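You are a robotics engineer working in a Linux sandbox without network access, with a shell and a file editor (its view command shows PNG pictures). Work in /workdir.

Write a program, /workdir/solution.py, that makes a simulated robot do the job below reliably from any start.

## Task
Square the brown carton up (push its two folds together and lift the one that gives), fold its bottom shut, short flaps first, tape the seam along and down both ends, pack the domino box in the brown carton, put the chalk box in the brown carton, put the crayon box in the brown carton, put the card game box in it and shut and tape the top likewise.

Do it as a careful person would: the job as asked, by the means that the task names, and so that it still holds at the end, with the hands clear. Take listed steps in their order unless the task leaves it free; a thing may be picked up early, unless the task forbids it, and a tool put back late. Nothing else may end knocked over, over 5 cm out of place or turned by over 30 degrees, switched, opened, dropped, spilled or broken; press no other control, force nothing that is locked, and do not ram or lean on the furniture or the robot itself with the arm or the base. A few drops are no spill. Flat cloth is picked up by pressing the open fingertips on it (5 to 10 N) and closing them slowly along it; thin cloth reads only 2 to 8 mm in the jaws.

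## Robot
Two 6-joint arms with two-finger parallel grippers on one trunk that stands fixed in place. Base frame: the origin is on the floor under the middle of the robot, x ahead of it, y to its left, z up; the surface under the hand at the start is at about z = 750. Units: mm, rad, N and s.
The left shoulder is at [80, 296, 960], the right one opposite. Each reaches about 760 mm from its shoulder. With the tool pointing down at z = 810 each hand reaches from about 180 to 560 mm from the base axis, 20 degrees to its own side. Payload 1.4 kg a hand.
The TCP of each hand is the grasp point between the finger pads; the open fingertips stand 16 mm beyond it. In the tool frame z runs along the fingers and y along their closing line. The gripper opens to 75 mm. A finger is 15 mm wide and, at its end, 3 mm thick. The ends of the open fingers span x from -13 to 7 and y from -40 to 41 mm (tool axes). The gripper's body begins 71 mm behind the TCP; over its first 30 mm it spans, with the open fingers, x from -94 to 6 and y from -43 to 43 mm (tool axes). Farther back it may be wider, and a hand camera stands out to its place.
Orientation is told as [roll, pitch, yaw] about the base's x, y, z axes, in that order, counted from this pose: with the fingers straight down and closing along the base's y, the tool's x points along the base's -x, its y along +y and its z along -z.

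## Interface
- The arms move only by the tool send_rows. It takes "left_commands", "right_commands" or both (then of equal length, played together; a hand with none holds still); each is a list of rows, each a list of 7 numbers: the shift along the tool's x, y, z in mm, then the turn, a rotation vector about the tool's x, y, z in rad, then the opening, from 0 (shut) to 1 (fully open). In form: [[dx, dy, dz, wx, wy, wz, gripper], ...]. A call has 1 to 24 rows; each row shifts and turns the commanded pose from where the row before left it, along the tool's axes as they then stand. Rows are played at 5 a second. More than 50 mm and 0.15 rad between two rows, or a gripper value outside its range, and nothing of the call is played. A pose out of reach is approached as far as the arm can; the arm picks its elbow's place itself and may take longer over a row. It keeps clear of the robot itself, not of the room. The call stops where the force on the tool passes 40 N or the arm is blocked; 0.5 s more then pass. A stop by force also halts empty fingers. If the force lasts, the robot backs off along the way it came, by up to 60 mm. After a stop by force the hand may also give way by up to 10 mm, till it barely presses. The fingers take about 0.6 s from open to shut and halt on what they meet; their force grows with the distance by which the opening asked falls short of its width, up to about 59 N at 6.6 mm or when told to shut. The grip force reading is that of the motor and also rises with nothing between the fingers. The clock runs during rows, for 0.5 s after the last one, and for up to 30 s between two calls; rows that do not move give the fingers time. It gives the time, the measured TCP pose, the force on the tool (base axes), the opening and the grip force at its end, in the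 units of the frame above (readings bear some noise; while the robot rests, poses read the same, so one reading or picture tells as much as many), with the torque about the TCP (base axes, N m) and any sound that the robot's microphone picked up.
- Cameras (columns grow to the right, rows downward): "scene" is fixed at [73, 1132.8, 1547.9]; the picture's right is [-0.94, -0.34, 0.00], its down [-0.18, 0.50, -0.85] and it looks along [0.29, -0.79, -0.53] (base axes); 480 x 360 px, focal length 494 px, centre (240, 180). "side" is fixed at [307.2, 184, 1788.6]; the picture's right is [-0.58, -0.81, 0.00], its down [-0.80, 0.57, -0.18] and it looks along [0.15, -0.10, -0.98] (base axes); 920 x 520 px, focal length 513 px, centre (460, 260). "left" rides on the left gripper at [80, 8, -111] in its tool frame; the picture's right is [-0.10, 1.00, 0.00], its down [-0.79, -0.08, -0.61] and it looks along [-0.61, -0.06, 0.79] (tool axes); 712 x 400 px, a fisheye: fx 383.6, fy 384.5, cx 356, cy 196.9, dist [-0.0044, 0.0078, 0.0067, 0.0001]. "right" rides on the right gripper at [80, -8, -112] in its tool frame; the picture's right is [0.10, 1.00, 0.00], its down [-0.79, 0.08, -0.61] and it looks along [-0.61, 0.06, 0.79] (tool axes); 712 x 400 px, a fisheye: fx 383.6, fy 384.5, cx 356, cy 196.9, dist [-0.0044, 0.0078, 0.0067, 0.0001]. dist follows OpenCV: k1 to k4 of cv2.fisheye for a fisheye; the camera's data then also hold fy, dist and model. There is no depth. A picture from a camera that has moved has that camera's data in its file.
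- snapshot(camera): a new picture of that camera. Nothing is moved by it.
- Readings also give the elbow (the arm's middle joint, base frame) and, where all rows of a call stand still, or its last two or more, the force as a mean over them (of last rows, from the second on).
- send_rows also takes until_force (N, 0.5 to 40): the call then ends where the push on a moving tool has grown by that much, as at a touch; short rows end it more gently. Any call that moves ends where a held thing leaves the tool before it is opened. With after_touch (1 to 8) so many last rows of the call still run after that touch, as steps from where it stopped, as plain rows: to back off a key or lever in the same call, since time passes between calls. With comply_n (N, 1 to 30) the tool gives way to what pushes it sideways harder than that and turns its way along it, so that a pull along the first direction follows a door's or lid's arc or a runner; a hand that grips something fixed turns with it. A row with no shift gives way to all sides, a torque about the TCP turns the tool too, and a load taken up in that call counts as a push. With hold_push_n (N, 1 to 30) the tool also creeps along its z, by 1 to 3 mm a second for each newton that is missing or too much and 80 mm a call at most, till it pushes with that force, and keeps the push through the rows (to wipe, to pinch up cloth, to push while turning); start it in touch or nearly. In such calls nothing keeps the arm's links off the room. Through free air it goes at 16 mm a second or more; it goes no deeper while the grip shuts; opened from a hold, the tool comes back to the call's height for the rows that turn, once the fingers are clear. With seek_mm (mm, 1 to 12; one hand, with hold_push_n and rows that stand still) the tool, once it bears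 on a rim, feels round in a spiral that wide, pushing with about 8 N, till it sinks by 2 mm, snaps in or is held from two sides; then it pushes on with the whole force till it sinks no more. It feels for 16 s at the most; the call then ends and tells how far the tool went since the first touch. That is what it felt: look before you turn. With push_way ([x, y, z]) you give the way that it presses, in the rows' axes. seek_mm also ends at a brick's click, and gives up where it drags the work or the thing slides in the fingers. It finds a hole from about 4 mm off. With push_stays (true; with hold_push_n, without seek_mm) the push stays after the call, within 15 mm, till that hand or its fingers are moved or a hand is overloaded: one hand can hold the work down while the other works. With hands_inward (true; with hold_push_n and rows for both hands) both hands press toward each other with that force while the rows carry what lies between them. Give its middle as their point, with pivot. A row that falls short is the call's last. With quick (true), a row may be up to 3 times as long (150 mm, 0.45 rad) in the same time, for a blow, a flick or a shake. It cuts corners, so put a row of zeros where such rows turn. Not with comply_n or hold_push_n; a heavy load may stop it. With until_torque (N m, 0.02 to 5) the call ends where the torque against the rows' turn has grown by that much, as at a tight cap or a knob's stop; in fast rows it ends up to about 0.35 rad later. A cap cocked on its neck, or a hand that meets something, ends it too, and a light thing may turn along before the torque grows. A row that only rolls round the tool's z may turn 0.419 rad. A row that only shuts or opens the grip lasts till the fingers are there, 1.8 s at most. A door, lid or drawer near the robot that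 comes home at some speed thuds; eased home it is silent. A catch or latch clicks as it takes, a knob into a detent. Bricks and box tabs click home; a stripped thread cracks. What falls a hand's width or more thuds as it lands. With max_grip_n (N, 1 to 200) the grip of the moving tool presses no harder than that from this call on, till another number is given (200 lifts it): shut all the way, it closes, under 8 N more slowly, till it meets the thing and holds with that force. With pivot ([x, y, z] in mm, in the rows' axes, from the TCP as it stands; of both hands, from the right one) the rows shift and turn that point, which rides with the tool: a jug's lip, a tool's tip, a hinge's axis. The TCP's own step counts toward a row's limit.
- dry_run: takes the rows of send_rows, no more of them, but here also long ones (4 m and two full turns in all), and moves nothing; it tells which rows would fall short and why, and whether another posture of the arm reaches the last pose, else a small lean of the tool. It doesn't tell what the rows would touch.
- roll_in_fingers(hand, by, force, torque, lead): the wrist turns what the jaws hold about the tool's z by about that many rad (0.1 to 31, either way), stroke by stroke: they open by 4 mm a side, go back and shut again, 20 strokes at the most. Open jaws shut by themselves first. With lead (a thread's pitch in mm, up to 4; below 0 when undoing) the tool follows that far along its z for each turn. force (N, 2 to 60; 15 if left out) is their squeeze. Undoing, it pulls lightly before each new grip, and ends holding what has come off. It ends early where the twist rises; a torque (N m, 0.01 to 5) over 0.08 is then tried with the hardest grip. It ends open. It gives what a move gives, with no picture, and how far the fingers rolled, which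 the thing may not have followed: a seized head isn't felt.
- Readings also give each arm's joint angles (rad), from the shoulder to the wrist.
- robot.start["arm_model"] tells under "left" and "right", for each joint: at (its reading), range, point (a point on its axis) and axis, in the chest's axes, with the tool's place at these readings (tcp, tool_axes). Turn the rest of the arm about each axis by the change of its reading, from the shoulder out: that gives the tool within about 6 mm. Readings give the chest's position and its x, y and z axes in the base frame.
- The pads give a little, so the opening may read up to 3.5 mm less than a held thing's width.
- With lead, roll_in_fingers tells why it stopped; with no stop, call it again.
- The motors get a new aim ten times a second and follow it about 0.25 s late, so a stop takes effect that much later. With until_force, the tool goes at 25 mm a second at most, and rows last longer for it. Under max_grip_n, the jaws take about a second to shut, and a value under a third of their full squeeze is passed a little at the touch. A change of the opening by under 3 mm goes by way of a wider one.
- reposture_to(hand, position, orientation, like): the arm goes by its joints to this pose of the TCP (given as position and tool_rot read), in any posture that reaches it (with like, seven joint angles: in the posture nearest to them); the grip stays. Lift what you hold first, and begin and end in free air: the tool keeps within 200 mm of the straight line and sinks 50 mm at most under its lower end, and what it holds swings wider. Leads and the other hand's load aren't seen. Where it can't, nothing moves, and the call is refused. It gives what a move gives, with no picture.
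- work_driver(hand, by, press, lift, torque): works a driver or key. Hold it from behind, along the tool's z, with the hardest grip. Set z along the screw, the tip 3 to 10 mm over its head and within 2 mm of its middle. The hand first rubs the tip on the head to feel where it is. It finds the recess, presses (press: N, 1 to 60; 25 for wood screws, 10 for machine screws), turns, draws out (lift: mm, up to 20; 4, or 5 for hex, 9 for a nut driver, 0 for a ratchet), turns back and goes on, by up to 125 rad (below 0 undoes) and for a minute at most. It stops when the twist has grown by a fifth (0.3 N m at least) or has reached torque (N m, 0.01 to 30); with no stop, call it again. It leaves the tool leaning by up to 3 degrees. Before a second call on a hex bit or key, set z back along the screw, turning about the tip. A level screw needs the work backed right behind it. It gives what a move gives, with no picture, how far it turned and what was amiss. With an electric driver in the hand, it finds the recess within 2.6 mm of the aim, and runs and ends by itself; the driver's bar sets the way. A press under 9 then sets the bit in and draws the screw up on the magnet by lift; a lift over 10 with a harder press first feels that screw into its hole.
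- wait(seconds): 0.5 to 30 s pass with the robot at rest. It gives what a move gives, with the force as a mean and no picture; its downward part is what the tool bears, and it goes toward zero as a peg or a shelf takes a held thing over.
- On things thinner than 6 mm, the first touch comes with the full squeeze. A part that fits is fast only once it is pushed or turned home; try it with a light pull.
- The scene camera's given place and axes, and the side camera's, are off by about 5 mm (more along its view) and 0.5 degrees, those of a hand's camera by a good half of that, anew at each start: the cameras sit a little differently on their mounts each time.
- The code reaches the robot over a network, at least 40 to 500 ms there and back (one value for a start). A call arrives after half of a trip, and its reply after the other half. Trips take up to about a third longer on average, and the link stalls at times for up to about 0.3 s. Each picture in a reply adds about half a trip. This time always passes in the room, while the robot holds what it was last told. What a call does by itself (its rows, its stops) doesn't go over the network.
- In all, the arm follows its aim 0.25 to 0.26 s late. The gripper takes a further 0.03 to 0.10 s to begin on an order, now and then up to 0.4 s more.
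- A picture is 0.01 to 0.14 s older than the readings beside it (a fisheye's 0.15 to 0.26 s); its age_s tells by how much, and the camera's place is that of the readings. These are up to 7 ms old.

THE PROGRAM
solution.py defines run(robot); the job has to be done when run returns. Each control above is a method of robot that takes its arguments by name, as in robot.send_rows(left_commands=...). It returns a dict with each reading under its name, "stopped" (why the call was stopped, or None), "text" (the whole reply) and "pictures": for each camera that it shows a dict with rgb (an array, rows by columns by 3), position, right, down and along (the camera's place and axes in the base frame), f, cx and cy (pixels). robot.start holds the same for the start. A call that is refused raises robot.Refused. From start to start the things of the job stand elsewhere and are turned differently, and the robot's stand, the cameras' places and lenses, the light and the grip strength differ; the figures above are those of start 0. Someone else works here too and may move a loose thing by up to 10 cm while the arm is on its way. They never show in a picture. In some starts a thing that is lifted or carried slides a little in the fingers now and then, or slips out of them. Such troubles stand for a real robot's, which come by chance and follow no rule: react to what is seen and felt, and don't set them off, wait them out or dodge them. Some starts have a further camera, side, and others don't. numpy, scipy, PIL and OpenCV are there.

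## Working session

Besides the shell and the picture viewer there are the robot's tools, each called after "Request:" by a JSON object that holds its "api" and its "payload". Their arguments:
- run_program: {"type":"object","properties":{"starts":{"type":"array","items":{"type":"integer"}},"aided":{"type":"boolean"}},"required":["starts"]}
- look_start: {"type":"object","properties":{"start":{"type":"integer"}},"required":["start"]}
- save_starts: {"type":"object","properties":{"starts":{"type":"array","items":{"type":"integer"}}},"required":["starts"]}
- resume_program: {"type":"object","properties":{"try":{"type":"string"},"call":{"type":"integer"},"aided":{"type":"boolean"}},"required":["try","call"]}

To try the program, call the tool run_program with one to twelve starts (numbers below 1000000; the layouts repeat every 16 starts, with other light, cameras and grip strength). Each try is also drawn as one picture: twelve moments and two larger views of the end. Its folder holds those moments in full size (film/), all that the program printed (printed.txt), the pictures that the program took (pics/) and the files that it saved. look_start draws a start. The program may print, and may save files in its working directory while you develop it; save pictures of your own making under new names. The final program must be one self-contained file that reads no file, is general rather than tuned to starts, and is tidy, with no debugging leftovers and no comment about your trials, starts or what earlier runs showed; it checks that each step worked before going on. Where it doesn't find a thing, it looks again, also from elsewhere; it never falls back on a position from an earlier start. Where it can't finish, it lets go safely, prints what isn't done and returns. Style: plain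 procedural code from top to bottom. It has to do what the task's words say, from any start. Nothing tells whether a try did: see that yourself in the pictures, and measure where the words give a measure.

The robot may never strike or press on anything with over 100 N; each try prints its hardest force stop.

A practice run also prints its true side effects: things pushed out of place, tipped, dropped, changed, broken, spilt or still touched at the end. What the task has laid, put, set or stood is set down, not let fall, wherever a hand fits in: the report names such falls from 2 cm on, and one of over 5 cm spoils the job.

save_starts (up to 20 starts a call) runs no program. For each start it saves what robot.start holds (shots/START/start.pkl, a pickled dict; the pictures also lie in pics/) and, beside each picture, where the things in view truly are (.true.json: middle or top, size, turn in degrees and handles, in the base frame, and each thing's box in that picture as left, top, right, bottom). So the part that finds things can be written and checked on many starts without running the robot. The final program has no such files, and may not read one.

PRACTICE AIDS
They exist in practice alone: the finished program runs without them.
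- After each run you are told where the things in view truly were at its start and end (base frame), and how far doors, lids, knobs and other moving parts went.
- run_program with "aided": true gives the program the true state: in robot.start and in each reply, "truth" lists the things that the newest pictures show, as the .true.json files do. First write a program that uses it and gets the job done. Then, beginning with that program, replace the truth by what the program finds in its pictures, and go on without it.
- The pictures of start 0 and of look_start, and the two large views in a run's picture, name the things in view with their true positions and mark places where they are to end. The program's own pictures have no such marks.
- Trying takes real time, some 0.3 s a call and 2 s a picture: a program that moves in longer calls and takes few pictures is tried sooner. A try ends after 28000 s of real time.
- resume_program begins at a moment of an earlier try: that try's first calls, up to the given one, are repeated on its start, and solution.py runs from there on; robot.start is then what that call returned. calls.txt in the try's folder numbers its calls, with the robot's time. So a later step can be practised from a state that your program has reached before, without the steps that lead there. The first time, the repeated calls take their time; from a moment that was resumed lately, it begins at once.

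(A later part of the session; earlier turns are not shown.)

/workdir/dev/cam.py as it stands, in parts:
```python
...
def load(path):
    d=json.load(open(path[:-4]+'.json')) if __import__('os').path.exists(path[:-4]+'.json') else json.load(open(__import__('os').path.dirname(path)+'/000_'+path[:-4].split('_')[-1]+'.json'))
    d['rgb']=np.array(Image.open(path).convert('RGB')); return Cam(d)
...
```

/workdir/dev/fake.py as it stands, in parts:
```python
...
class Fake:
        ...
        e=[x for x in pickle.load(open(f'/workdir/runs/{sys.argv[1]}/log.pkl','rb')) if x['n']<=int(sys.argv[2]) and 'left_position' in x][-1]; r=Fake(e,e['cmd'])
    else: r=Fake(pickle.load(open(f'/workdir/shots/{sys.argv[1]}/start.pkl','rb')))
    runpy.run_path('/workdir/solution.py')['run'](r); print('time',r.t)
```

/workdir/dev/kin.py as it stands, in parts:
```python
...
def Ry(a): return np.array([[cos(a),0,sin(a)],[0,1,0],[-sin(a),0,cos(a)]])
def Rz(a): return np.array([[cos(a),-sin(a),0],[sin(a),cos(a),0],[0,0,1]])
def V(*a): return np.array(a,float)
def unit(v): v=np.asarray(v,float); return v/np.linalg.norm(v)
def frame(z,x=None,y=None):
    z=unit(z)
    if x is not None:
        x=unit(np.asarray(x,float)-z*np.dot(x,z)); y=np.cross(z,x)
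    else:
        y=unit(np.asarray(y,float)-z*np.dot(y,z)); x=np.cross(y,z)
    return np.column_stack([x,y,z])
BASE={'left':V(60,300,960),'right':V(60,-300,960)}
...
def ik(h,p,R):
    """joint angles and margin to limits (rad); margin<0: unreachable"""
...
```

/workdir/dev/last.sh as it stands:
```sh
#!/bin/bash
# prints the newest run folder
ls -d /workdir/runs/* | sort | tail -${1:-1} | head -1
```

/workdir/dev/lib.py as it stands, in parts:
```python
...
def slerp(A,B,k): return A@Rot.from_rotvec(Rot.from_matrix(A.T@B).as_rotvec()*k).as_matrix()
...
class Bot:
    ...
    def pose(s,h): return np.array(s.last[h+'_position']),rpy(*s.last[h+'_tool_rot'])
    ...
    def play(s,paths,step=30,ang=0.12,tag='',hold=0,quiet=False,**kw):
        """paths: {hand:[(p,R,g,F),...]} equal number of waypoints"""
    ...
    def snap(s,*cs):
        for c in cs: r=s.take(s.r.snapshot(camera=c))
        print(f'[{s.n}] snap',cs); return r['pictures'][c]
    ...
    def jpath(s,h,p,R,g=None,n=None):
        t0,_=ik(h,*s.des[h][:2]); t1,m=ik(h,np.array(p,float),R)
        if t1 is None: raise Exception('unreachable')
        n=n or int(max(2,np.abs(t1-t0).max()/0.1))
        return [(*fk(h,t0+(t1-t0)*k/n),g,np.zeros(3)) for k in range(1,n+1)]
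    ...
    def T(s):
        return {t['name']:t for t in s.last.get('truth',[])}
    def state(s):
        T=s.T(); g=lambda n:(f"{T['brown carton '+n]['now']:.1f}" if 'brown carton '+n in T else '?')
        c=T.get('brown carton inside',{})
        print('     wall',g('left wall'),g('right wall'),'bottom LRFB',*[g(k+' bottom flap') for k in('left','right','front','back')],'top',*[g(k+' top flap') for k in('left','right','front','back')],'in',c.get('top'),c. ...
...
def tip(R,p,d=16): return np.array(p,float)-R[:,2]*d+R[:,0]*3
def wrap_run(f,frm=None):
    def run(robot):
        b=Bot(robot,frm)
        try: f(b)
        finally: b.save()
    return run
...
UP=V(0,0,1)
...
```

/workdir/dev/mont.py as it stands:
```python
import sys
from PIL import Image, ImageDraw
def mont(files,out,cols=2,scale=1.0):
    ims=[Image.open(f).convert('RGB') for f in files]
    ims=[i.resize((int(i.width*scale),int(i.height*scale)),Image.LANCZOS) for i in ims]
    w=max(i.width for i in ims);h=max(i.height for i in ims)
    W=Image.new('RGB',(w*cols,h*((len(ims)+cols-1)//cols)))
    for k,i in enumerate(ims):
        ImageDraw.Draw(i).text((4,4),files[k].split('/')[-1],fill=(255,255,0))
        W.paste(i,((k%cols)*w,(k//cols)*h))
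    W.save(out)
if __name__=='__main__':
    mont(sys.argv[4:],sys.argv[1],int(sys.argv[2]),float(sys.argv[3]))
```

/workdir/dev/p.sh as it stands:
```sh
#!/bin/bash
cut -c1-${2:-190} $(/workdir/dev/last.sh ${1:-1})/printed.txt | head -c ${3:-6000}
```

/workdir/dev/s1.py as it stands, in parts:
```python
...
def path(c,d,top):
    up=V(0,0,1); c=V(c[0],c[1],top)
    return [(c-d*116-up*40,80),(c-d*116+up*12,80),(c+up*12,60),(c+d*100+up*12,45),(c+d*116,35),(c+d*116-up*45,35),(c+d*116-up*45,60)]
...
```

View /workdir/v/a.png

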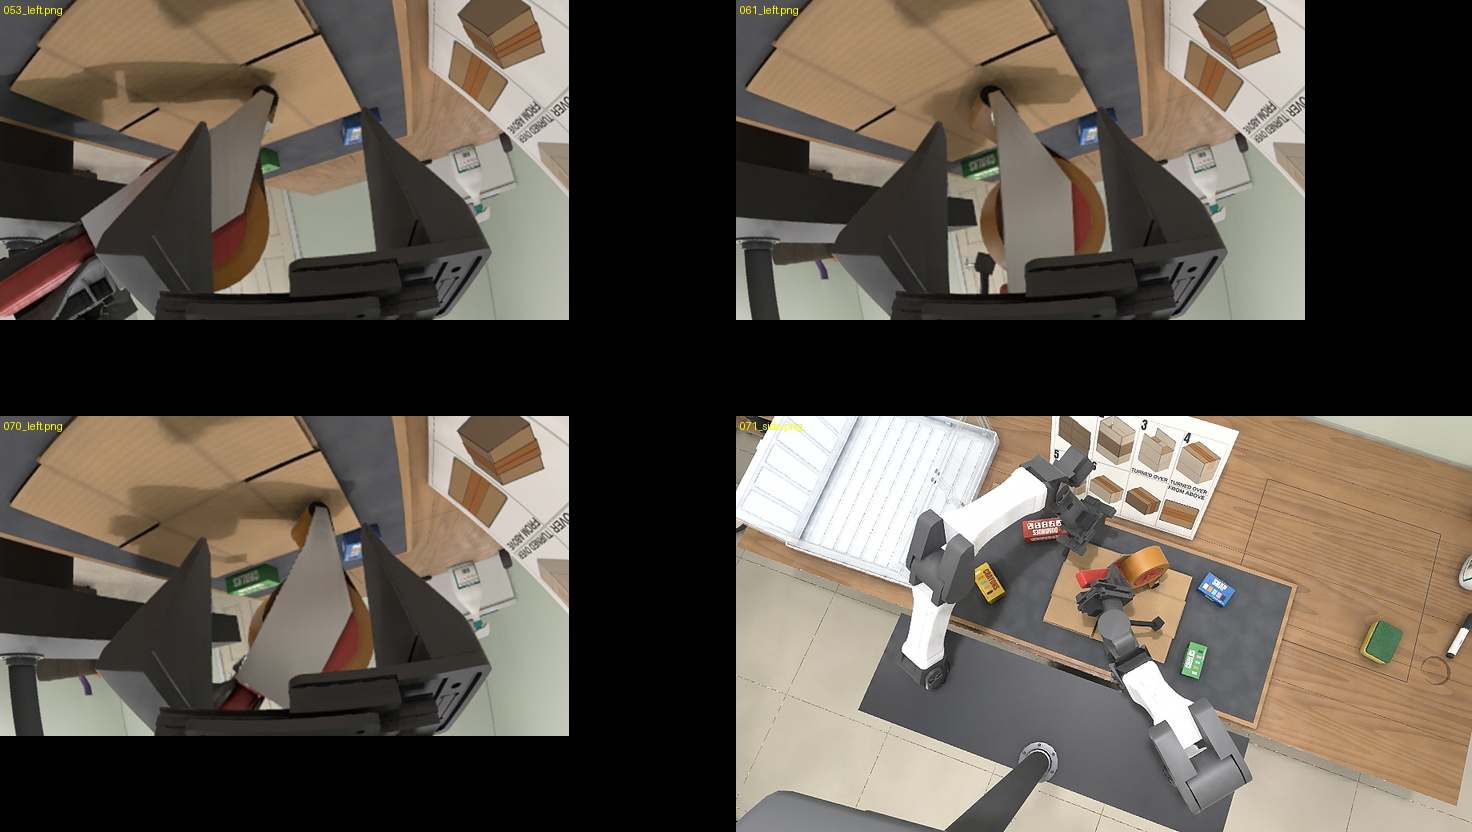

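```bash
cd /workdir/dev; python3 - <<'E'
from lib import *
L=pickle.load(open('../runs/008_start3/log.pkl','rb'))
for e in L:
    if 1<=e['n']<=10: print(e['n'],*[(e['des'][h][0]+e['des'][h][1][:,2]*16).round(0).tolist()+e['des'][h][3].tolist() for h in BASE])
def clamp(c,Rc,half,al,side,cam):
    s=1 if side=='left' else -1
    z=V(sin(radians(al)),-s*cos(radians(al)),0); x=V(-cos(radians(al)),-s*sin(radians(al)),0)*cam
    R=Rc@frame(z,x=x); return tip(R,c+Rc@V(0,s*half,0)),R
for cam in(1,-1):
  for al in(35,45,55):
    for cx,cy in((360,0),(400,0),(440,0),(480,0),(440,60),(440,120),(480,160)):
        o=[]
        for a,z in((0,860),(45,915),(90,855),(90,820)):
            o.append(round(float(min(ik(h,*clamp(V(cx,cy,z),Ry(radians(a)),100,al,h,cam))[1] for h in BASE)),2))
        print(cam,al,cx,cy,o,end=' | ')
    print()
E
```

```text
1 [437.0, 197.0, 770.0, 0.0, 0.0, 0.0] [437.0, -177.0, 770.0, 0.0, 0.0, 0.0]
2 [437.0, 197.0, 754.0, 0.0, 0.0, 0.0] [437.0, -177.0, 754.0, 0.0, 0.0, 0.0]
3 [434.0, 179.0, 762.0, 0.0, 0.0, 0.0] [439.0, -160.0, 762.0, 0.0, 0.0, 0.0]
4 [435.0, 182.0, 762.0, 0.0, -6.0, -1.0] [442.0, -161.0, 764.0, 0.0, 6.0, 0.0]
5 [435.0, 182.0, 762.0, 0.0, -12.0, -1.0] [442.0, -161.0, 764.0, 0.0, 12.0, 0.0]
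6 [435.0, 182.0, 762.0, 0.0, -18.0, -1.0] [442.0, -161.0, 764.0, 0.0, 18.0, 0.0]
7 [435.0, 182.0, 762.0, 0.0, -24.0, -1.0] [442.0, -161.0, 764.0, 0.0, 24.0, 0.0]
8 [435.0, 182.0, 762.0, 0.0, -30.0, -1.0] [442.0, -161.0, 764.0, 0.0, 30.0, 0.0]
9 [435.0, 182.0, 762.0, 0.0, -30.0, -1.7058823529411764] [442.0, -161.0, 772.0, 0.0, 30.0, 0.0]
10 [435.0, 182.0, 762.0, 0.0, -30.0, -2.764705882352941] [442.0, -160.0, 784.0, 0.0, 30.0, 0.0]
1 35 360 0 [-0.64, 0.37, 0.33, 0.33] | 1 35 400 0 [-0.44, 0.38, 0.35, 0.35] | 1 35 440 0 [-0.27, 0.39, 0.36, 0.36] | 1 35 480 0 [-0.12, 0.4, 0.38, 0.38] | 1 35 440 60 [-0.27, 0.24, 0.11, 0.11] | 1 35 440 120 [-0.22, 0.13, -0.11, -0.11] | 1 35 480 160 [-0.04, 0.1, -0.17, -0.17] | 
1 45 360 0 [-0.79, 0.33, 0.29, 0.29] | 1 45 400 0 [-0.57, 0.35, 0.31, 0.31] | 1 45 440 0 [-0.38, 0.36, 0.33, 0.33] | 1 45 480 0 [-0.22, 0.38, 0.35, 0.35] | 1 45 440 60 [-0.4, 0.23, 0.13, 0.13] | 1 45 440 120 [-0.35, 0.12, -0.05, -0.05] | 1 45 480 160 [-0.16, 0.1, -0.11, -0.11] | 
1 55 360 0 [-0.93, 0.27, 0.24, 0.24] | 1 55 400 0 [-0.68, 0.3, 0.27, 0.27] | 1 55 440 0 [-0.48, 0.32, 0.29, 0.29] | 1 55 480 0 [-0.31, 0.34, 0.31, 0.31] | 1 55 440 60 [-0.52, 0.2, 0.12, 0.12] | 1 55 440 120 [-0.49, 0.1, -0.04, -0.04] | 1 55 480 160 [-0.27, 0.08, -0.08, -0.08] | 
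-1 35 360 0 [-0.98, 0.3, 0.62, 0.62] | -1 35 400 0 [-0.73, 0.44, 0.61, 0.61] | -1 35 440 0 [-0.52, 0.6, 0.6, 0.6] | -1 35 480 0 [-0.35, 0.71, 0.6, 0.6] | -1 35 440 60 [-0.58, 0.55, 0.55, 0.55] | -1 35 440 120 [-0.56, 0.25, 0.28, 0.28] | -1 35 480 160 [-0.34, 0.07, 0.15, 0.15] | 
-1 45 360 0 [-1.01, 0.34, 0.8, 0.8] | -1 45 400 0 [-0.77, 0.47, 0.79, 0.79] | -1 45 440 0 [-0.57, 0.61, 0.78, 0.78] | -1 45 480 0 [-0.4, 0.75, 0.78, 0.78] | -1 45 440 60 [-0.67, 0.58, 0.64, 0.64] | -1 45 440 120 [-0.68, 0.41, 0.41, 0.41] | -1 45 480 160 [-0.45, 0.27, 0.29, 0.29] | 
-1 55 360 0 [-0.96, 0.4, 0.96, 0.94] | -1 55 400 0 [-0.75, 0.52, 0.88, 0.92] | -1 55 440 0 [-0.57, 0.65, 0.79, 0.88] | -1 55 480 0 [-0.4, 0.79, 0.68, 0.8] | -1 55 440 60 [-0.71, 0.58, 0.71, 0.71] | -1 55 440 120 [-0.78, 0.52, 0.52, 0.52] | -1 55 480 160 [-0.54, 0.39, 0.4, 0.4] | 
```

```bash
cd /workdir/dev; cat > s3.py <<'E'
from lib import *
def clamp(c,Rc,half,al,side,cam,ph):
    s=1 if side=='left' else -1
    z=V(sin(radians(al)),-s*cos(radians(al)),0); x=V(-cos(radians(al)),-s*sin(radians(al)),0)*cam
    R=Rc@Ry(radians(ph))@frame(z,x=x); return tip(R,c+Rc@V(0,s*half,0)),R
if __name__=='__main__':
 for cam in(1,-1):
  for half,yaw in((100,0),(70,-20)):
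   for al in(30,45):
    print('cam',cam,'half',half,'yaw',yaw,'al',al)
    for ph,z in((20,850),(30,850),(40,850),(30,880),(110,860),(120,860),(130,860),(130,820)):
        print('   ',ph,z,[round(float(min(ik(h,*clamp(V(cx,cy,z),Rz(radians(yaw)),half,al,h,cam,ph))[1] for h in BASE)),2) for cx,cy in((340,0),(380,0),(420,0),(460,0),(500,0),(380,70),(460,70),(460,140))])
E
python3 s3.py | awk '/cam/{printf "\n%s\n",$0;next}{print}' | head -80
```

```text
cam 1 half 100 yaw 0 al 30
    20 850 [-0.21, -0.01, 0.15, 0.29, 0.42, -0.06, 0.24, 0.21]
    30 850 [0.08, 0.26, 0.4, 0.43, 0.44, 0.15, 0.3, 0.22]
    40 850 [0.3, 0.4, 0.41, 0.42, 0.42, 0.2, 0.25, 0.14]
    30 880 [0.25, 0.4, 0.43, 0.43, 0.44, 0.27, 0.3, 0.22]
    110 860 [0.35, 0.36, 0.38, 0.39, 0.37, -0.06, 0.05, -0.27]
    120 860 [0.36, 0.37, 0.39, 0.29, 0.11, -0.05, 0.02, -0.28]
    130 860 [0.38, 0.35, 0.22, 0.06, -0.18, -0.02, -0.18, -0.4]
    130 820 [0.38, 0.39, 0.31, 0.14, -0.11, -0.02, -0.11, -0.34]

cam 1 half 100 yaw 0 al 45
    20 850 [-0.36, -0.13, 0.05, 0.2, 0.33, -0.08, 0.21, 0.28]
    30 850 [0.04, 0.22, 0.37, 0.4, 0.41, 0.21, 0.3, 0.22]
    40 850 [0.17, 0.33, 0.37, 0.38, 0.39, 0.19, 0.24, 0.14]
    30 880 [0.1, 0.26, 0.39, 0.4, 0.41, 0.25, 0.3, 0.22]
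    110 860 [0.3, 0.32, 0.34, 0.36, 0.19, 0.05, 0.13, -0.09]
    120 860 [0.32, 0.34, 0.27, 0.11, -0.14, 0.08, -0.05, -0.23]
    130 860 [0.3, 0.18, 0.03, -0.17, -1.11, 0.03, -0.31, -0.51]
    130 820 [0.35, 0.28, 0.13, -0.08, -1.1, 0.12, -0.22, -0.43]

cam 1 half 70 yaw -20 al 30
    20 850 [-0.8, -0.52, -0.31, -0.13, 0.02, -0.32, -0.04, 0.1]
    30 850 [-0.6, -0.33, -0.13, 0.04, 0.16, -0.16, 0.09, 0.04]
    40 850 [-0.38, -0.13, 0.02, 0.04, 0.06, -0.09, -0.04, -0.1]
    30 880 [-0.38, -0.14, 0.03, 0.15, 0.16, -0.01, 0.09, 0.04]
    110 860 [-0.68, -0.62, -0.58, -1.12, -1.46, -0.91, -1.14, -1.22]
    120 860 [-0.75, -0.69, -0.64, -1.25, -1.6, -1.02, -1.25, -1.32]
    130 860 [-0.82, -0.75, -1.05, -1.38, -1.73, -1.01, -1.36, -1.41]
    130 820 [-0.82, -0.75, -1.07, -1.4, -1.75, -1.01, -1.38, -1.44]

cam 1 half 70 yaw -20 al 45
    20 850 [-0.63, -0.41, -0.22, -0.07, 0.07, -0.12, 0.09, 0.14]
    30 850 [-0.28, -0.09, 0.06, 0.12, 0.14, -0.03, 0.05, -0.01]
    40 850 [-0.11, -0.05, -0.01, 0.02, 0.04, -0.16, -0.08, -0.15]
    30 880 [-0.03, 0.06, 0.1, 0.12, 0.14, -0.03, 0.05, -0.01]
    110 860 [-0.46, -0.4, -0.36, -1.17, -1.5, -0.68, -1.14, -1.19]
    120 860 [-0.45, -0.39, -1.04, -1.36, -1.71, -0.71, -1.32, -1.35]
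    130 860 [-0.41, -0.4, -1.21, -1.55, -1.91, -0.73, -1.49, -1.51]
    130 820 [-0.41, -0.36, -1.21, -1.54, -1.9, -0.73, -1.49, -1.51]

cam -1 half 100 yaw 0 al 30
    20 850 [-0.55, -0.27, -0.07, 0.09, 0.23, -0.18, 0.11, 0.16]
    30 850 [-0.11, 0.1, 0.26, 0.39, 0.52, 0.1, 0.36, 0.07]
    40 850 [0.09, 0.25, 0.41, 0.58, 0.64, 0.26, 0.46, 0.03]
    30 880 [0.03, 0.18, 0.34, 0.5, 0.63, 0.18, 0.46, 0.07]
    110 860 [0.45, 0.45, 0.46, 0.44, 0.25, 0.35, 0.12, -0.16]
    120 860 [0.42, 0.43, 0.33, 0.15, -1.0, 0.15, -0.15, -0.43]
    130 860 [0.38, 0.23, 0.06, -0.19, -1.23, -0.05, -0.5, -1.08]
    130 820 [0.4, 0.34, 0.16, -0.09, -1.2, 0.05, -0.38, -1.06]

cam -1 half 100 yaw 0 al 45
    20 850 [-0.48, -0.24, -0.05, 0.1, 0.23, -0.31, 0.1, 0.26]
    30 850 [0.0, 0.14, 0.29, 0.44, 0.55, 0.06, 0.38, 0.37]
    40 850 [0.08, 0.22, 0.37, 0.53, 0.7, 0.16, 0.48, 0.34]
    30 880 [0.02, 0.15, 0.3, 0.45, 0.61, 0.08, 0.39, 0.37]
    110 860 [0.65, 0.54, 0.41, 0.25, -0.01, 0.35, 0.1, -0.08]
    120 860 [0.43, 0.3, 0.14, -0.1, -1.22, 0.12, -0.24, -1.09]
    130 860 [0.2, 0.04, -0.17, -1.15, -1.48, -0.1, -1.21, -1.34]
    130 820 [0.31, 0.15, -0.06, -1.11, -1.44, 0.01, -1.17, -1.29]

cam -1 half 70 yaw -20 al 30
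    20 850 [-0.6, -0.43, -0.27, -0.12, 0.01, -0.14, -0.12, -1.05]
    30 850 [-0.29, -0.14, -0.01, 0.11, 0.23, -0.22, -0.21, -0.93]
    40 850 [0.03, 0.14, 0.25, 0.23, 0.19, -0.23, -0.23, -0.79]
    30 880 [0.0, 0.11, 0.19, 0.27, 0.23, -0.22, -0.21, -0.93]
    110 860 [0.18, -0.0, -0.29, -1.26, -1.6, -0.17, -1.24, -1.27]
    120 860 [-0.05, -0.28, -1.16, -1.49, -1.84, -0.38, -1.44, -1.45]
    130 860 [-0.28, -1.03, -1.35, -1.7, -2.07, -0.66, -1.63, -1.62]
    130 820 [-0.18, -1.02, -1.34, -1.68, -2.05, -0.56, -1.62, -1.61]

cam -1 half 70 yaw -20 al 45
    20 850 [-0.09, -0.05, 0.02, 0.1, 0.19, 0.21, 0.29, -0.02]
    30 850 [0.15, 0.23, 0.33, 0.4, 0.41, 0.25, 0.23, -0.12]
    40 850 [0.18, 0.27, 0.37, 0.42, 0.39, 0.22, 0.19, -0.15]
    30 880 [0.16, 0.24, 0.34, 0.43, 0.41, 0.25, 0.23, -0.12]
    110 860 [0.19, 0.01, -0.33, -1.3, -1.63, -0.06, -1.22, -1.2]
    120 860 [-0.07, -0.34, -1.25, -1.58, -1.93, -0.33, -1.47, -1.44]
    130 860 [-0.36, -1.17, -1.49, -1.83, -2.2, -1.05, -1.71, -1.66]
    130 820 [-0.25, -1.14, -1.46, -1.8, -2.17, -1.02, -1.68, -1.63]
```

```bash
cd /workdir; cat > dev/steps.py <<'E'
from lib import *
BZ=759.
def flat_pose(b):
    t=b.truth['brown carton inside']; Rc=Rz(radians(t['yaw']+90)); c=np.array(t['top'])+Rc@V(45,-70,0); c[2]=BZ
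    return c,Rc
def both(b,l,r,**kw):
    return b.play({'left':l,'right':r},**kw)
def jboth(b,l,r,**kw):
    n=max(len(b.jpath('left',*l)),len(b.jpath('right',*r)))
    return b.play({'left':b.jpath('left',*l,n=n),'right':b.jpath('right',*r,n=n)},step=45,ang=0.145,**kw)
def arc(t): return V(0,-140*cos(radians(t)),140*sin(radians(t)))
def open_up(b,c,Rc,shift,push=30,lt=39,rt=6):
    ey=Rc[:,1]; A=c+ey*170; B=c-ey*30
    Rl=Rc@frame((0,-sin(radians(lt)),-cos(radians(lt))),x=(-1,0,0))
    Rr=lambda k:Rc@frame((0.05+0.35*k,np.tan(radians(rt)),-1),x=(-1,0,0))
    L=lambda p,F=Z:(tip(Rl,p),Rl,0,Rc@np.array(F,float)); Rt=lambda p,k=0,F=Z:(tip(Rr(k),p),Rr(k),0,Rc@np.array(F,float))
    C=B+Rc@arc(0)
    jboth(b,L(A+ey*18+UP*70)[:3],Rt(C-ey*18+UP*70)[:3],quiet=True)
    both(b,[L(A+ey*18+UP*12)],[Rt(C-ey*18+UP*12)],step=20,quiet=True)
    both(b,[L(A+ey*18-UP*4)],[Rt(C-ey*18-UP*3)],step=4,quiet=True)
    both(b,[L(A+ey*2+UP*3,(0,-3,-2))],[Rt(C-ey*2+UP*4,0,(0,3,0))],step=6,hold=1)
    pl=b.pose('left')[0]-L(A+UP*3)[0]; pr=b.pose('right')[0]-Rt(C+UP*4)[0]
    A=A+ey*(pl@ey); B=B+ey*(pr@ey); C=B+Rc@arc(0)
    both(b,[L(A+UP*3,(0,-push,-2))],[Rt(C+UP*4,0,(0,push,0))],step=12,hold=1); b.state()
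    l=[];r=[]
    for th,f in ((3,push),(9,push),(15,min(push,22)),(22,min(push,16)),(30,11),(45,7),(60,5),(75,4),(90,3)):
        d=unit(V(0,200,0)-arc(th)); s=ey*shift*max(0,th-22)/68
        l.append(L(A+s+UP*3,(0,-f*d[1],-2))); r.append(Rt(B+s+Rc@arc(th)+UP*(4-th/8),min(1,th/70),f*d))
        if th in(3,9,22,90):
            both(b,l,r,step=8 if th<10 else 14,hold=1,quiet=th!=9); b.state(); l=[];r=[]
    A=A+s;B=B+s
    both(b,[L(A+UP*3,(0,0,-2))]*4,[Rt(B+Rc@arc(th)-UP*8-ey*e,1) for th,e in((70,0),(50,5),(35,15),(25,30))],step=16,hold=1,quiet=True); b.state()
    b.mem.update(A=A,B=B,Rc=Rc)
def over_fold(b,most):
    A,B,Rc=b.mem['A'],b.mem['B'],b.mem['Rc']; ey=Rc[:,1]
    R=Rc@frame((0.25,0.58,-1),x=(-1,0,0)); w=40
    def Rt(th,F=Z,up=0,back=0):
        lead=B+Rc@arc(th)+UP*(7+up)+ey*(36-back)
        return (tip(R,lead-R[:,1]*(w/2+1.5)),R,w/75,Rc@np.array(F,float))
    pl,Rl=b.des['left'][:2]; L=lambda f,out=0:(pl+ey*out+UP*out*0.8,Rl,0,Rc@V(0,-f,-2*(out==0)))
    th0=b.T()['brown carton left wall']['now']
    b.play({'right':[(b.des['right'][0]+UP*70,),Rt(th0,up=40,back=15)]},quiet=True)
    b.play({'right':[Rt(th0,up=3,back=15),Rt(th0,up=3)]},step=12,hold=1); b.state()
    both(b,[L(2),L(3),L(3)],[Rt((th0+80)/2,(0,2,0),2),Rt(80,(0,3,-1)),Rt(95,(0,3,-6))],step=12,hold=1); b.state()
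    both(b,[L(0,90)],[Rt(95,(0,2,-6))],step=20,hold=1); b.state()
    for m in most:
        b.play({'right':[Rt(th,(0,1.5,-6)) for th in np.linspace(100,m,4)]},step=12,hold=1); b.state()
        b.play({'right':[Rt(th,(0,0,-f)) for th,f in ((m-15,5),((m+90)/2,4),(95,3))]+[Rt(85,up=8,back=12),Rt(70,up=25,back=25)]},step=12,hold=2); b.state()
        if m!=most[-1]:
            b.play({'right':[Rt(80,up=8,back=25),Rt(80,(0,2,-5),back=10),Rt(95,(0,3,-7))]},step=12,hold=1); b.state()
E
cat > solution.py <<'E'
import sys; sys.path.insert(0,'/workdir/dev')
from steps import *
def main(b):
    c,Rc=flat_pose(b)
    open_up(b,c,Rc,np.clip(-(c[1]+70),-140,0))
    b.snap('scene'); b.state()
    over_fold(b,[130,150])
    b.snap('scene'); b.state()
run=wrap_run(main)
E
cd dev; python3 - <<'E'
import pickle,json
s=pickle.load(open('../shots/14/start.pkl','rb')); print('truth' in s)
E
python3 - <<'E'
s=open('/workdir/dev/fake.py').read()
s=s.replace("    else: r=Fake(pickle.load(open(f'/workdir/shots/{sys.argv[1]}/start.pkl','rb')))","""    else:
        import json,glob
        st=pickle.load(open(f'/workdir/shots/{sys.argv[1]}/start.pkl','rb')); st['truth']=[t for f in glob.glob(f'/workdir/shots/{sys.argv[1]}/pics/*.true.json') for t in json.load(open(f))['things']]; r=Fake(st)""")
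open('/workdir/dev/fake.py','w').write(s)
E
cat > fk.sh <<'E'
#!/bin/bash
python3 /workdir/dev/fake.py "$@" 2>&1 | grep -E "FAKE|Error|Exception|^time|steps.py" | head -20
E
chmod +x fk.sh; ./fk.sh 14
```

```text
False
time 51.70000000000001
```

Request:
{"api": "run_program", "payload": {"starts": [14], "aided": true}}

```text
start 14: the program ran to its end; ended at 49 s after 21 calls; force stops 0; side effects: none; picture: runs/019_start14/film.png
truly, at the start (base frame, mm): domino box middle [502.0, 206.0, 777.0], turned 116.0 degrees; brown carton inside top [345.0, 30.0, 832.0], turned -90.0 degrees; chalk box middle [300.0, -275.0, 774.0], turned 2.0 degrees; crayon box middle [313.0, 296.0, 773.0], turned -127.0 degrees; card game box middle [499.0, -278.0, 771.0], turned -105.0 degrees; brown carton back bottom flap middle [304.0, -110.0, 770.0], turned to 0.0 degrees (shut 90.0, open 0.0); brown carton left bottom flap middle [308.0, 60.0, 767.0], turned to 0.0 degrees (shut 90.0, open 0.0); brown carton back wall middle [390.0, -110.0, 770.0], turned to 178.0 degrees (shut 90.0, open 0.0); brown carton left wall middle [390.0, 60.0, 767.0], turned to 2.0 degrees (shut 90.0, open 0.0); brown carton front bottom flap middle [304.0, 30.0, 761.0], turned to 0.0 degrees (shut 90.0, open 0.0); black work board middle [390.0, -40.0, 754.0], turned -90.0 degrees; brown carton back top flap middle [476.0, -110.0, 770.0], turned to 0.0 degrees (shut 90.0, open 0.0); brown carton left top flap middle [472.0, 60.0, 767.0], turned to 0.0 degrees (shut 90.0, open 0.0); brown carton front top flap middle [476.0, 30.0, 761.0], turned to 0.0 degrees (shut 90.0, open 0.0); base tier left door middle [368.0, 434.0, 871.0], turned to 0.0 degrees (shut 0.0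, open 150.0); red tape gun middle [398.0, -400.0, 788.0], turned 0.0 degrees
truly, at the end (base frame, mm): brown carton middle [391.0, 8.0, 761.0], turned -90.0 degrees; domino box middle [502.0, 206.0, 777.0], turned 116.0 degrees; brown carton inside top [347.0, 8.0, 832.0], turned -90.0 degrees; chalk box middle [300.0, -275.0, 774.0], turned 2.0 degrees; crayon box middle [313.0, 296.0, 773.0], turned -127.0 degrees; card game box middle [499.0, -278.0, 771.0], turned -105.0 degrees; brown carton left wall middle [391.0, 107.0, 833.0], turned to 87.2 degrees (shut 90.0, open 0.0); brown carton right wall middle [392.0, -97.0, 833.0], turned to 87.2 degrees (shut 90.0, open 0.0); brown carton left bottom flap middle [308.0, 106.0, 833.0], turned to 0.0 degrees (shut 90.0, open 0.0); brown carton right bottom flap middle [309.0, -97.0, 832.0], turned to -0.0 degrees (shut 90.0, open 0.0); brown carton left top flap middle [473.0, 106.0, 833.0], turned to 1.3 degrees (shut 90.0, open 0.0); brown carton right top flap middle [474.0, -97.0, 832.0], turned to -0.0 degrees (shut 90.0, open 0.0); brown carton back wall middle [391.0, 2.0, 904.0], turned to 92.8 degrees (shut 90.0, open 0.0); brown carton back bottom flap middle [305.0, 1.0, 904.0], turned to 0.0 degrees (shut 90.0, open 0.0); brown carton back top flap middle [478.0, 2.0, 904.0], turned to 0.0 degrees (shut 90.0, open 0.0); black work board middle [390.0, -40.0, 754.0], turned -90.0 degrees
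truly, parts that move: brown carton back bottom flap turns from 90 (shut) to 0 (open) degrees: 0 at the start, 0 to 0 on the way, 0 at the end; brown carton left bottom flap turns from 90 (shut) to 0 (open) degrees: 0 at the start, 0 to 0 on the way, 0 at the end; brown carton back wall turns from 90 (shut) to 0 (open) degrees: 178 at the start, 45 to 178 on the way, 92.8 at the end; brown carton left wall turns from 90 (shut) to 0 (open) degrees: 2 at the start, 2 to 135.1 on the way, 87.2 at the end; brown carton front bottom flap turns from 90 (shut) to 0 (open) degrees: 0 at the start, 0 to 0.1 on the way, 0.1 at the end; brown carton back top flap turns from 90 (shut) to 0 (open) degrees: 0 at the start, 0 to 0 on the way, 0 at the end; brown carton left top flap turns from 90 (shut) to 0 (open) degrees: 0 at the start, 0 to 1.4 on the way, 1.3 at the end; brown carton front top flap turns from 90 (shut) to 0 (open) degrees: 0 at the start, 0 to 0.1 on the way, 0.1 at the end
-199,781) d=(3,10,3) dr=(3,-0,-1) F=(-0.2,27.6,-0.4) w=0.0 
     wall 2.6 ? bottom LRFB 0.0 ? 0.0 0.0 top 0.0 ? 0.0 0.0 in [346.0, 32.0, 832.0] -89.0
     wall 4.7 ? bottom LRFB 0.0 ? 0.0 0.0 top 0.0 ? 0.0 0.0 in [346.0, 32.0, 832.0] -89.0
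[7 t=11.5]  l p=(385,138,776) d=(-2,-4,2) dr=(-1,0,-1) F=(0.1,-29.0,-1.9) w=0.0 | r p=(391,-197,801) d=(5,10,1) dr=(3,-1,-1) F=(-0.4,27.5,-1.6) w=0.0 
     wall 10.7 ? bottom LRFB 0.0 ? 0.0 0.0 top 0.0 ? 0.0 0.0 in [346.0, 31.0, 832.0] -89.0
     wall 23.5 ? bottom LRFB 0.0 ? 0.0 0.0 top 0.0 ? 0.0 0.0 in [346.0, 31.0, 832.0] -89.0
     wall 78.0 ? bottom LRFB 0.0 ? 0.1 0.0 top 0.0 ? 0.0 0.0 in [346.0, 27.0, 833.0] -90.0
     wall 26.0 ? bottom LRFB 0.0 ? 0.1 0.0 top 0.0 ? 0.0 0.0 in [346.0, 16.0, 832.0] -91.0
[11] snap ('scene',)
     wall 26.0 ? bottom LRFB 0.0 ? 0.1 0.0 top 0.0 ? 0.0 0.0 in [346.0, 16.0, 832.0] -91.0
[13 t=23.7]  r p=(384,-212,834) d=(-0,1,1) dr=(0,-0,0) F=(0.0,0.2,-0.6) w=39.9 
     wall 25.1 ? bottom LRFB 0.0 ? 0.1 0.0 top 0.0 -0.0 0.0 0.0 in [346.0, 14.0, 832.0] -90.0
[14 t=27.5]  l p=(391,120,774) d=(4,8,-1) dr=(2,-1,1) F=(-0.4,-6.2,-3.3) w=0.0 | r p=(381,-70,915) d=(-2,5,7) dr=(1,-0,0) F=(0.7,3.3,-8.1) w=40.4 
     wall 95.7 ? bottom LRFB 0.0 ? 0.1 0.0 top 0.0 -0.0 0.0 0.0 in [346.0, 7.0, 834.0] -89.0
[15 t=29.7]  l p=(386,201,843) d=(-1,-1,-3) dr=(0,1,-0) F=(0.3,0.9,1.4) w=0.0 | r p=(382,-70,913) d=(-2,5,6) dr=(1,0,1) F=(0.8,1.8,-7.6) w=40.2 
     wall 95.7 ? bottom LRFB 0.0 ? 0.1 0.0 top 0.0 -0.0 0.0 0.0 in [346.0, 8.0, 832.0] -89.0
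[16 t=32.3]  r p=(380,2,876) d=(-3,-0,0) dr=(0,1,1) F=(0.6,1.7,-6.6) w=39.9 
     wall 135.0 ? bottom LRFB 0.0 ? 0.1 0.0 top 0.7 -0.0 0.0 0.0 in [347.0, 7.0, 833.0] -90.0
[17 t=36.9]  r p=(385,-159,922) d=(1,1,-3) dr=(-0,0,-0) F=(-0.4,-1.0,1.7) w=39.9 
     wall 78.8 ? bottom LRFB 0.0 ? 0.1 0.0 top 0.9 -0.0 ? 0.0 in [347.0, 7.0, 832.0] -90.0
[18 t=39.7]  r p=(383,-66,908) d=(-0,9,1) dr=(2,-0,1) F=(-0.5,-0.7,-5.2) w=40.2 
     wall 106.7 ? bottom LRFB 0.0 ? 0.1 0.0 top 0.9 -0.0 0.0 0.0 in [347.0, 7.0, 832.0] -90.0
[19 t=43.1]  r p=(383,7,871) d=(-0,-27,33) dr=(-1,2,-0) F=(5.1,18.6,-26.5) w=40.7 
     wall 135.1 ? bottom LRFB 0.0 ? 0.1 0.0 top 1.4 -0.0 0.1 0.0 in [347.0, 8.0, 832.0] -90.0
[20 t=48.5]  r p=(386,-159,923) d=(2,1,-2) dr=(-0,0,-0) F=(-0.5,-0.6,1.2) w=40.2 
     wall 87.2 ? bottom LRFB 0.0 ? 0.1 0.0 top 1.3 -0.0 ? 0.0 in [347.0, 8.0, 832.0] -90.0
[21] snap ('scene',)
     wall 87.2 ? bottom LRFB 0.0 ? 0.1 0.0 top 1.3 -0.0 ? 0.0 in [347.0, 8.0, 832.0] -90.0
```

```bash
cd /workdir; dev/p.sh 1 150 | head -12; python3 dev/mont.py v/a.png 2 1.0 $(ls $(dev/last.sh)/pics/*.png | tail -2)
```

```text
[4 t=6.3]  l p=(388,142,774) d=(1,0,-0) dr=(-0,-0,-0) F=(-0.2,-2.7,-1.9) w=0.0 | r p=(387,-209,778) d=(1,5,-0) dr=(1,-0,-0) F=(-0.1,1.6,0.4) w=0.0 
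[5 t=9.3]  l p=(385,138,776) d=(-2,-4,2) dr=(-1,0,-1) F=(0.1,-29.0,-1.9) w=0.0 | r p=(389,-199,781) d=(3,10,3) dr=(3,-0,-1) F=(-0.2,27.6,-0.4) w=0.0 
     wall 2.6 ? bottom LRFB 0.0 ? 0.0 0.0 top 0.0 ? 0.0 0.0 in [346.0, 32.0, 832.0] -89.0
     wall 4.7 ? bottom LRFB 0.0 ? 0.0 0.0 top 0.0 ? 0.0 0.0 in [346.0, 32.0, 832.0] -89.0
[7 t=11.5]  l p=(385,138,776) d=(-2,-4,2) dr=(-1,0,-1) F=(0.1,-29.0,-1.9) w=0.0 | r p=(391,-197,801) d=(5,10,1) dr=(3,-1,-1) F=(-0.4,27.5,-1.6) w=0.0 
     wall 10.7 ? bottom LRFB 0.0 ? 0.0 0.0 top 0.0 ? 0.0 0.0 in [346.0, 31.0, 832.0] -89.0
     wall 23.5 ? bottom LRFB 0.0 ? 0.0 0.0 top 0.0 ? 0.0 0.0 in [346.0, 31.0, 832.0] -89.0
     wall 78.0 ? bottom LRFB 0.0 ? 0.1 0.0 top 0.0 ? 0.0 0.0 in [346.0, 27.0, 833.0] -90.0
     wall 26.0 ? bottom LRFB 0.0 ? 0.1 0.0 top 0.0 ? 0.0 0.0 in [346.0, 16.0, 832.0] -91.0
[11] snap ('scene',)
     wall 26.0 ? bottom LRFB 0.0 ? 0.1 0.0 top 0.0 ? 0.0 0.0 in [346.0, 16.0, 832.0] -91.0
[13 t=23.7]  r p=(384,-212,834) d=(-0,1,1) dr=(0,-0,0) F=(0.0,0.2,-0.6) w=39.9 
```

```bash
cd /workdir; cat >> dev/steps.py <<'E'
def clamp(c,Rc,half,h,F=0,al=40,ph=30,w=45,cam=1):
    s=1 if h=='left' else -1
    z=V(sin(radians(al)),-s*cos(radians(al)),0); x=V(-cos(radians(al)),-s*sin(radians(al)),0)*cam
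    R=Rc@Ry(radians(ph))@frame(z,x=x)
    return (c+Rc@V(0,s*half,0)-R[:,2]*16-R[:,0]*4*cam,R,w/75,Rc@V(0,-s*F,0))
def tip_over(b,c,Rc,size,hold,to,F=6):
    """c centre, size (along x, y, z) as it stands, hold: grip point from the centre; to: (x,y) of the centre after"""
    half=size[1]/2
    def P(c,R,out=0,F=0,up=0): return [clamp(c+R@hold+UP*up,R,half+out,h,F) for h in BASE]
    def mv(way,**kw): return both(b,[w[0] for w in way],[w[1] for w in way],**kw)
    jboth(b,*[w[:3] for w in P(c,Rc,45,up=50)],quiet=True)
    mv([P(c,Rc,20)],step=20,quiet=True)
    mv([P(c,Rc,0,1),P(c,Rc,0,F)],step=6,hold=1); b.state()
    way=[]
    for k in np.linspace(0,1,11):
        R=slerp(Rc,np.eye(3),k)@Ry(k*pi/2); cc=c+(V(*to,0)-c)*k; cc[2]=BZ+12+np.abs(R[2])@size/2
        way.append(P(cc,R,0,F))
    mv(way[:6],step=25,hold=1,quiet=True); b.state()
    mv(way[6:],step=25,hold=1); b.state()
    cc=cc-UP*14
    mv([P(cc,R,0,F),P(cc,R,0,1)],step=5,hold=1); b.state()
    mv([P(cc,R,40)],step=12,hold=1,quiet=True); b.state()
    mv([P(cc,R,90,up=40)],quiet=True)
def parts(b):
    for k,t in b.T().items():
        if k.startswith('brown carton') and ('wall' in k or k in('brown carton','brown carton inside')): print('      ',k[12:],t.get('centre'),t.get('top'),t.get('yaw'),t.get('tilt'))
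E
cat > solution.py <<'E'
import sys; sys.path.insert(0,'/workdir/dev')
from steps import *
def main(b):
    tip_over(b,V(391,5,832),np.eye(3),V(241,207,147),V(20,0,20),(380,0))
    b.snap('scene'); b.state(); parts(b)
run=wrap_run(main,('019_start14',21))
E
./fk.sh 019_start14 21
```

```text
bash: ./fk.sh: No such file or directory
```

```bash
cd /workdir; dev/fk.sh 019_start14 21
```

```text
time 18.400000000000002
```

Request:
{"api": "resume_program", "payload": {"try": "019_start14", "call": 21, "aided": true}}

```text
start 14: the program ran to its end; ended at 67 s after 9 calls; force stops 0; side effects: none; picture: runs/020_start14/film.png
truly, at the start (base frame, mm): domino box middle [502.0, 206.0, 777.0], turned 116.0 degrees; brown carton inside top [345.0, 30.0, 832.0], turned -90.0 degrees; chalk box middle [300.0, -275.0, 774.0], turned 2.0 degrees; crayon box middle [313.0, 296.0, 773.0], turned -127.0 degrees; card game box middle [499.0, -278.0, 771.0], turned -105.0 degrees; brown carton back bottom flap middle [304.0, -110.0, 770.0], turned to 0.0 degrees (shut 90.0, open 0.0); brown carton left bottom flap middle [308.0, 60.0, 767.0], turned to 0.0 degrees (shut 90.0, open 0.0); brown carton back wall middle [390.0, -110.0, 770.0], turned to 178.0 degrees (shut 90.0, open 0.0); brown carton left wall middle [390.0, 60.0, 767.0], turned to 2.0 degrees (shut 90.0, open 0.0); brown carton front bottom flap middle [304.0, 30.0, 761.0], turned to 0.0 degrees (shut 90.0, open 0.0); black work board middle [390.0, -40.0, 754.0], turned -90.0 degrees; brown carton back top flap middle [476.0, -110.0, 770.0], turned to 0.0 degrees (shut 90.0, open 0.0); brown carton left top flap middle [472.0, 60.0, 767.0], turned to 0.0 degrees (shut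 90.0, open 0.0); brown carton front top flap middle [476.0, 30.0, 761.0], turned to 0.0 degrees (shut 90.0, open 0.0); base tier left door middle [368.0, 434.0, 871.0], turned to 0.0 degrees (shut 0.0, open 150.0); red tape gun middle [398.0, -400.0, 788.0], turned 0.0 degrees
truly, at the end (base frame, mm): brown carton middle [342.0, 29.0, 761.0], turned -92.0 degrees; domino box middle [502.0, 206.0, 777.0], turned 116.0 degrees; brown carton inside top [298.0, 31.0, 832.0], turned -92.0 degrees; chalk box middle [300.0, -275.0, 774.0], turned 2.0 degrees; crayon box middle [313.0, 296.0, 773.0], turned -127.0 degrees; card game box middle [499.0, -278.0, 771.0], turned -105.0 degrees; brown carton left top flap middle [428.0, 107.0, 830.0], turned to 0.9 degrees (shut 90.0, open 0.0); brown carton left wall middle [346.0, 111.0, 830.0], turned to 73.9 degrees (shut 90.0, open 0.0); brown carton right top flap middle [420.0, -96.0, 829.0], turned to -0.0 degrees (shut 90.0, open 0.0); brown carton right wall middle [337.0, -92.0, 829.0], turned to 73.9 degrees (shut 90.0, open 0.0); brown carton left bottom flap middle [263.0, 115.0, 830.0], turned to 0.0 degrees (shut 90.0, open 0.0); brown carton back top flap middle [427.0, -13.0, 899.0], turned to 0.0 degrees (shut 90.0, open 0.0); brown carton right bottom flap middle [255.0, -89.0, 829.0], turned to -0.0 degrees (shut 90.0, open 0.0); brown carton back wall middle [341.0, -10.0, 899.0], turned to 106.1 degrees (shut 90.0, open 0.0); black work board middle [390.0, -40.0, 754.0], turned -90.0 degrees; brown carton front top flap middle [428.0, 25.0, 761.0], turned to 1.2 degrees (shut 90.0, open 0.0)
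truly, parts that move: brown carton back bottom flap turns from 90 (shut) to 0 (open) degrees: 0 at the start, 0 to 0 on the way, 0 at the end; brown carton left bottom flap turns from 90 (shut) to 0 (open) degrees: 0 at the start, 0 to 0 on the way, 0 at the end; brown carton back wall turns from 90 (shut) to 0 (open) degrees: 178 at the start, 45 to 178 on the way, 106.1 at the end; brown carton left wall turns from 90 (shut) to 0 (open) degrees: 2 at the start, 2 to 135.1 on the way, 73.9 at the end; brown carton front bottom flap turns from 90 (shut) to 0 (open) degrees: 0 at the start, 0 to 0.1 on the way, 0.1 at the end; brown carton back top flap turns from 90 (shut) to 0 (open) degrees: 0 at the start, 0 to 0 on the way, 0 at the end; brown carton left top flap turns from 90 (shut) to 0 (open) degrees: 0 at the start, -0.2 to 1.4 on the way, 0.9 at the end; brown carton front top flap turns from 90 (shut) to 0 (open) degrees: 0 at the start, 0 to 4.1 on the way, 1.2 at the end
[24 t=55.8]  l p=(402,124,857) d=(-3,1,1) dr=(-0,-0,-1) F=(1.8,-8.5,-1.0) w=44.2 | r p=(409,-115,857) d=(4,-2,1) dr=(0,-0,-1) F=(-0.6,6.1,-0.4) w=44.9 
     wall 89.4 ? bottom LRFB 0.0 -0.0 ? 0.0 top 1.3 -0.0 0.1 0.0 in [350.0, 4.0, 832.0] -88.0
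     wall 84.4 ? bottom LRFB 0.0 -0.0 ? 0.0 top 1.3 -0.0 1.0 0.0 in [351.0, 7.0, 918.0] -86.0
[26 t=61.5]  l p=(403,106,889) d=(-0,-12,11) dr=(-3,-1,0) F=(-0.3,-0.3,-0.8) w=44.2 | r p=(402,-108,880) d=(-2,10,2) dr=(1,-1,1) F=(-0.2,0.3,1.3) w=44.8 
     wall 51.0 ? bottom LRFB 0.0 -0.0 ? 0.0 top -0.2 -0.0 4.1 0.0 in [335.0, 41.0, 910.0] -80.0
[27 t=63.5]  l p=(402,116,868) d=(-1,-2,4) dr=(-1,0,-0) F=(0.6,-0.5,-0.9) w=44.2 | r p=(403,-116,863) d=(-0,2,-1) dr=(0,-0,0) F=(-0.0,-0.4,0.5) w=44.8 
     wall 61.9 ? bottom LRFB 0.0 -0.0 0.1 ? top 0.9 -0.0 1.3 0.0 in [299.0, 45.0, 853.0] -94.0
     wall 73.9 ? bottom LRFB 0.0 -0.0 0.1 ? top 0.9 -0.0 1.2 0.0 in [298.0, 31.0, 832.0] -92.0
[30] snap ('scene',)
     wall 73.9 ? bottom LRFB 0.0 -0.0 ? ? top 0.9 -0.0 1.2 0.0 in [298.0, 31.0, 832.0] -92.0
        [342.0, 29.0, 761.0] None -92.0 0
        inside None [298.0, 31.0, 832.0] -92.0 None
        left wall [346.0, 111.0, 830.0] None None None
        back wall [341.0, -10.0, 899.0] None None None
```

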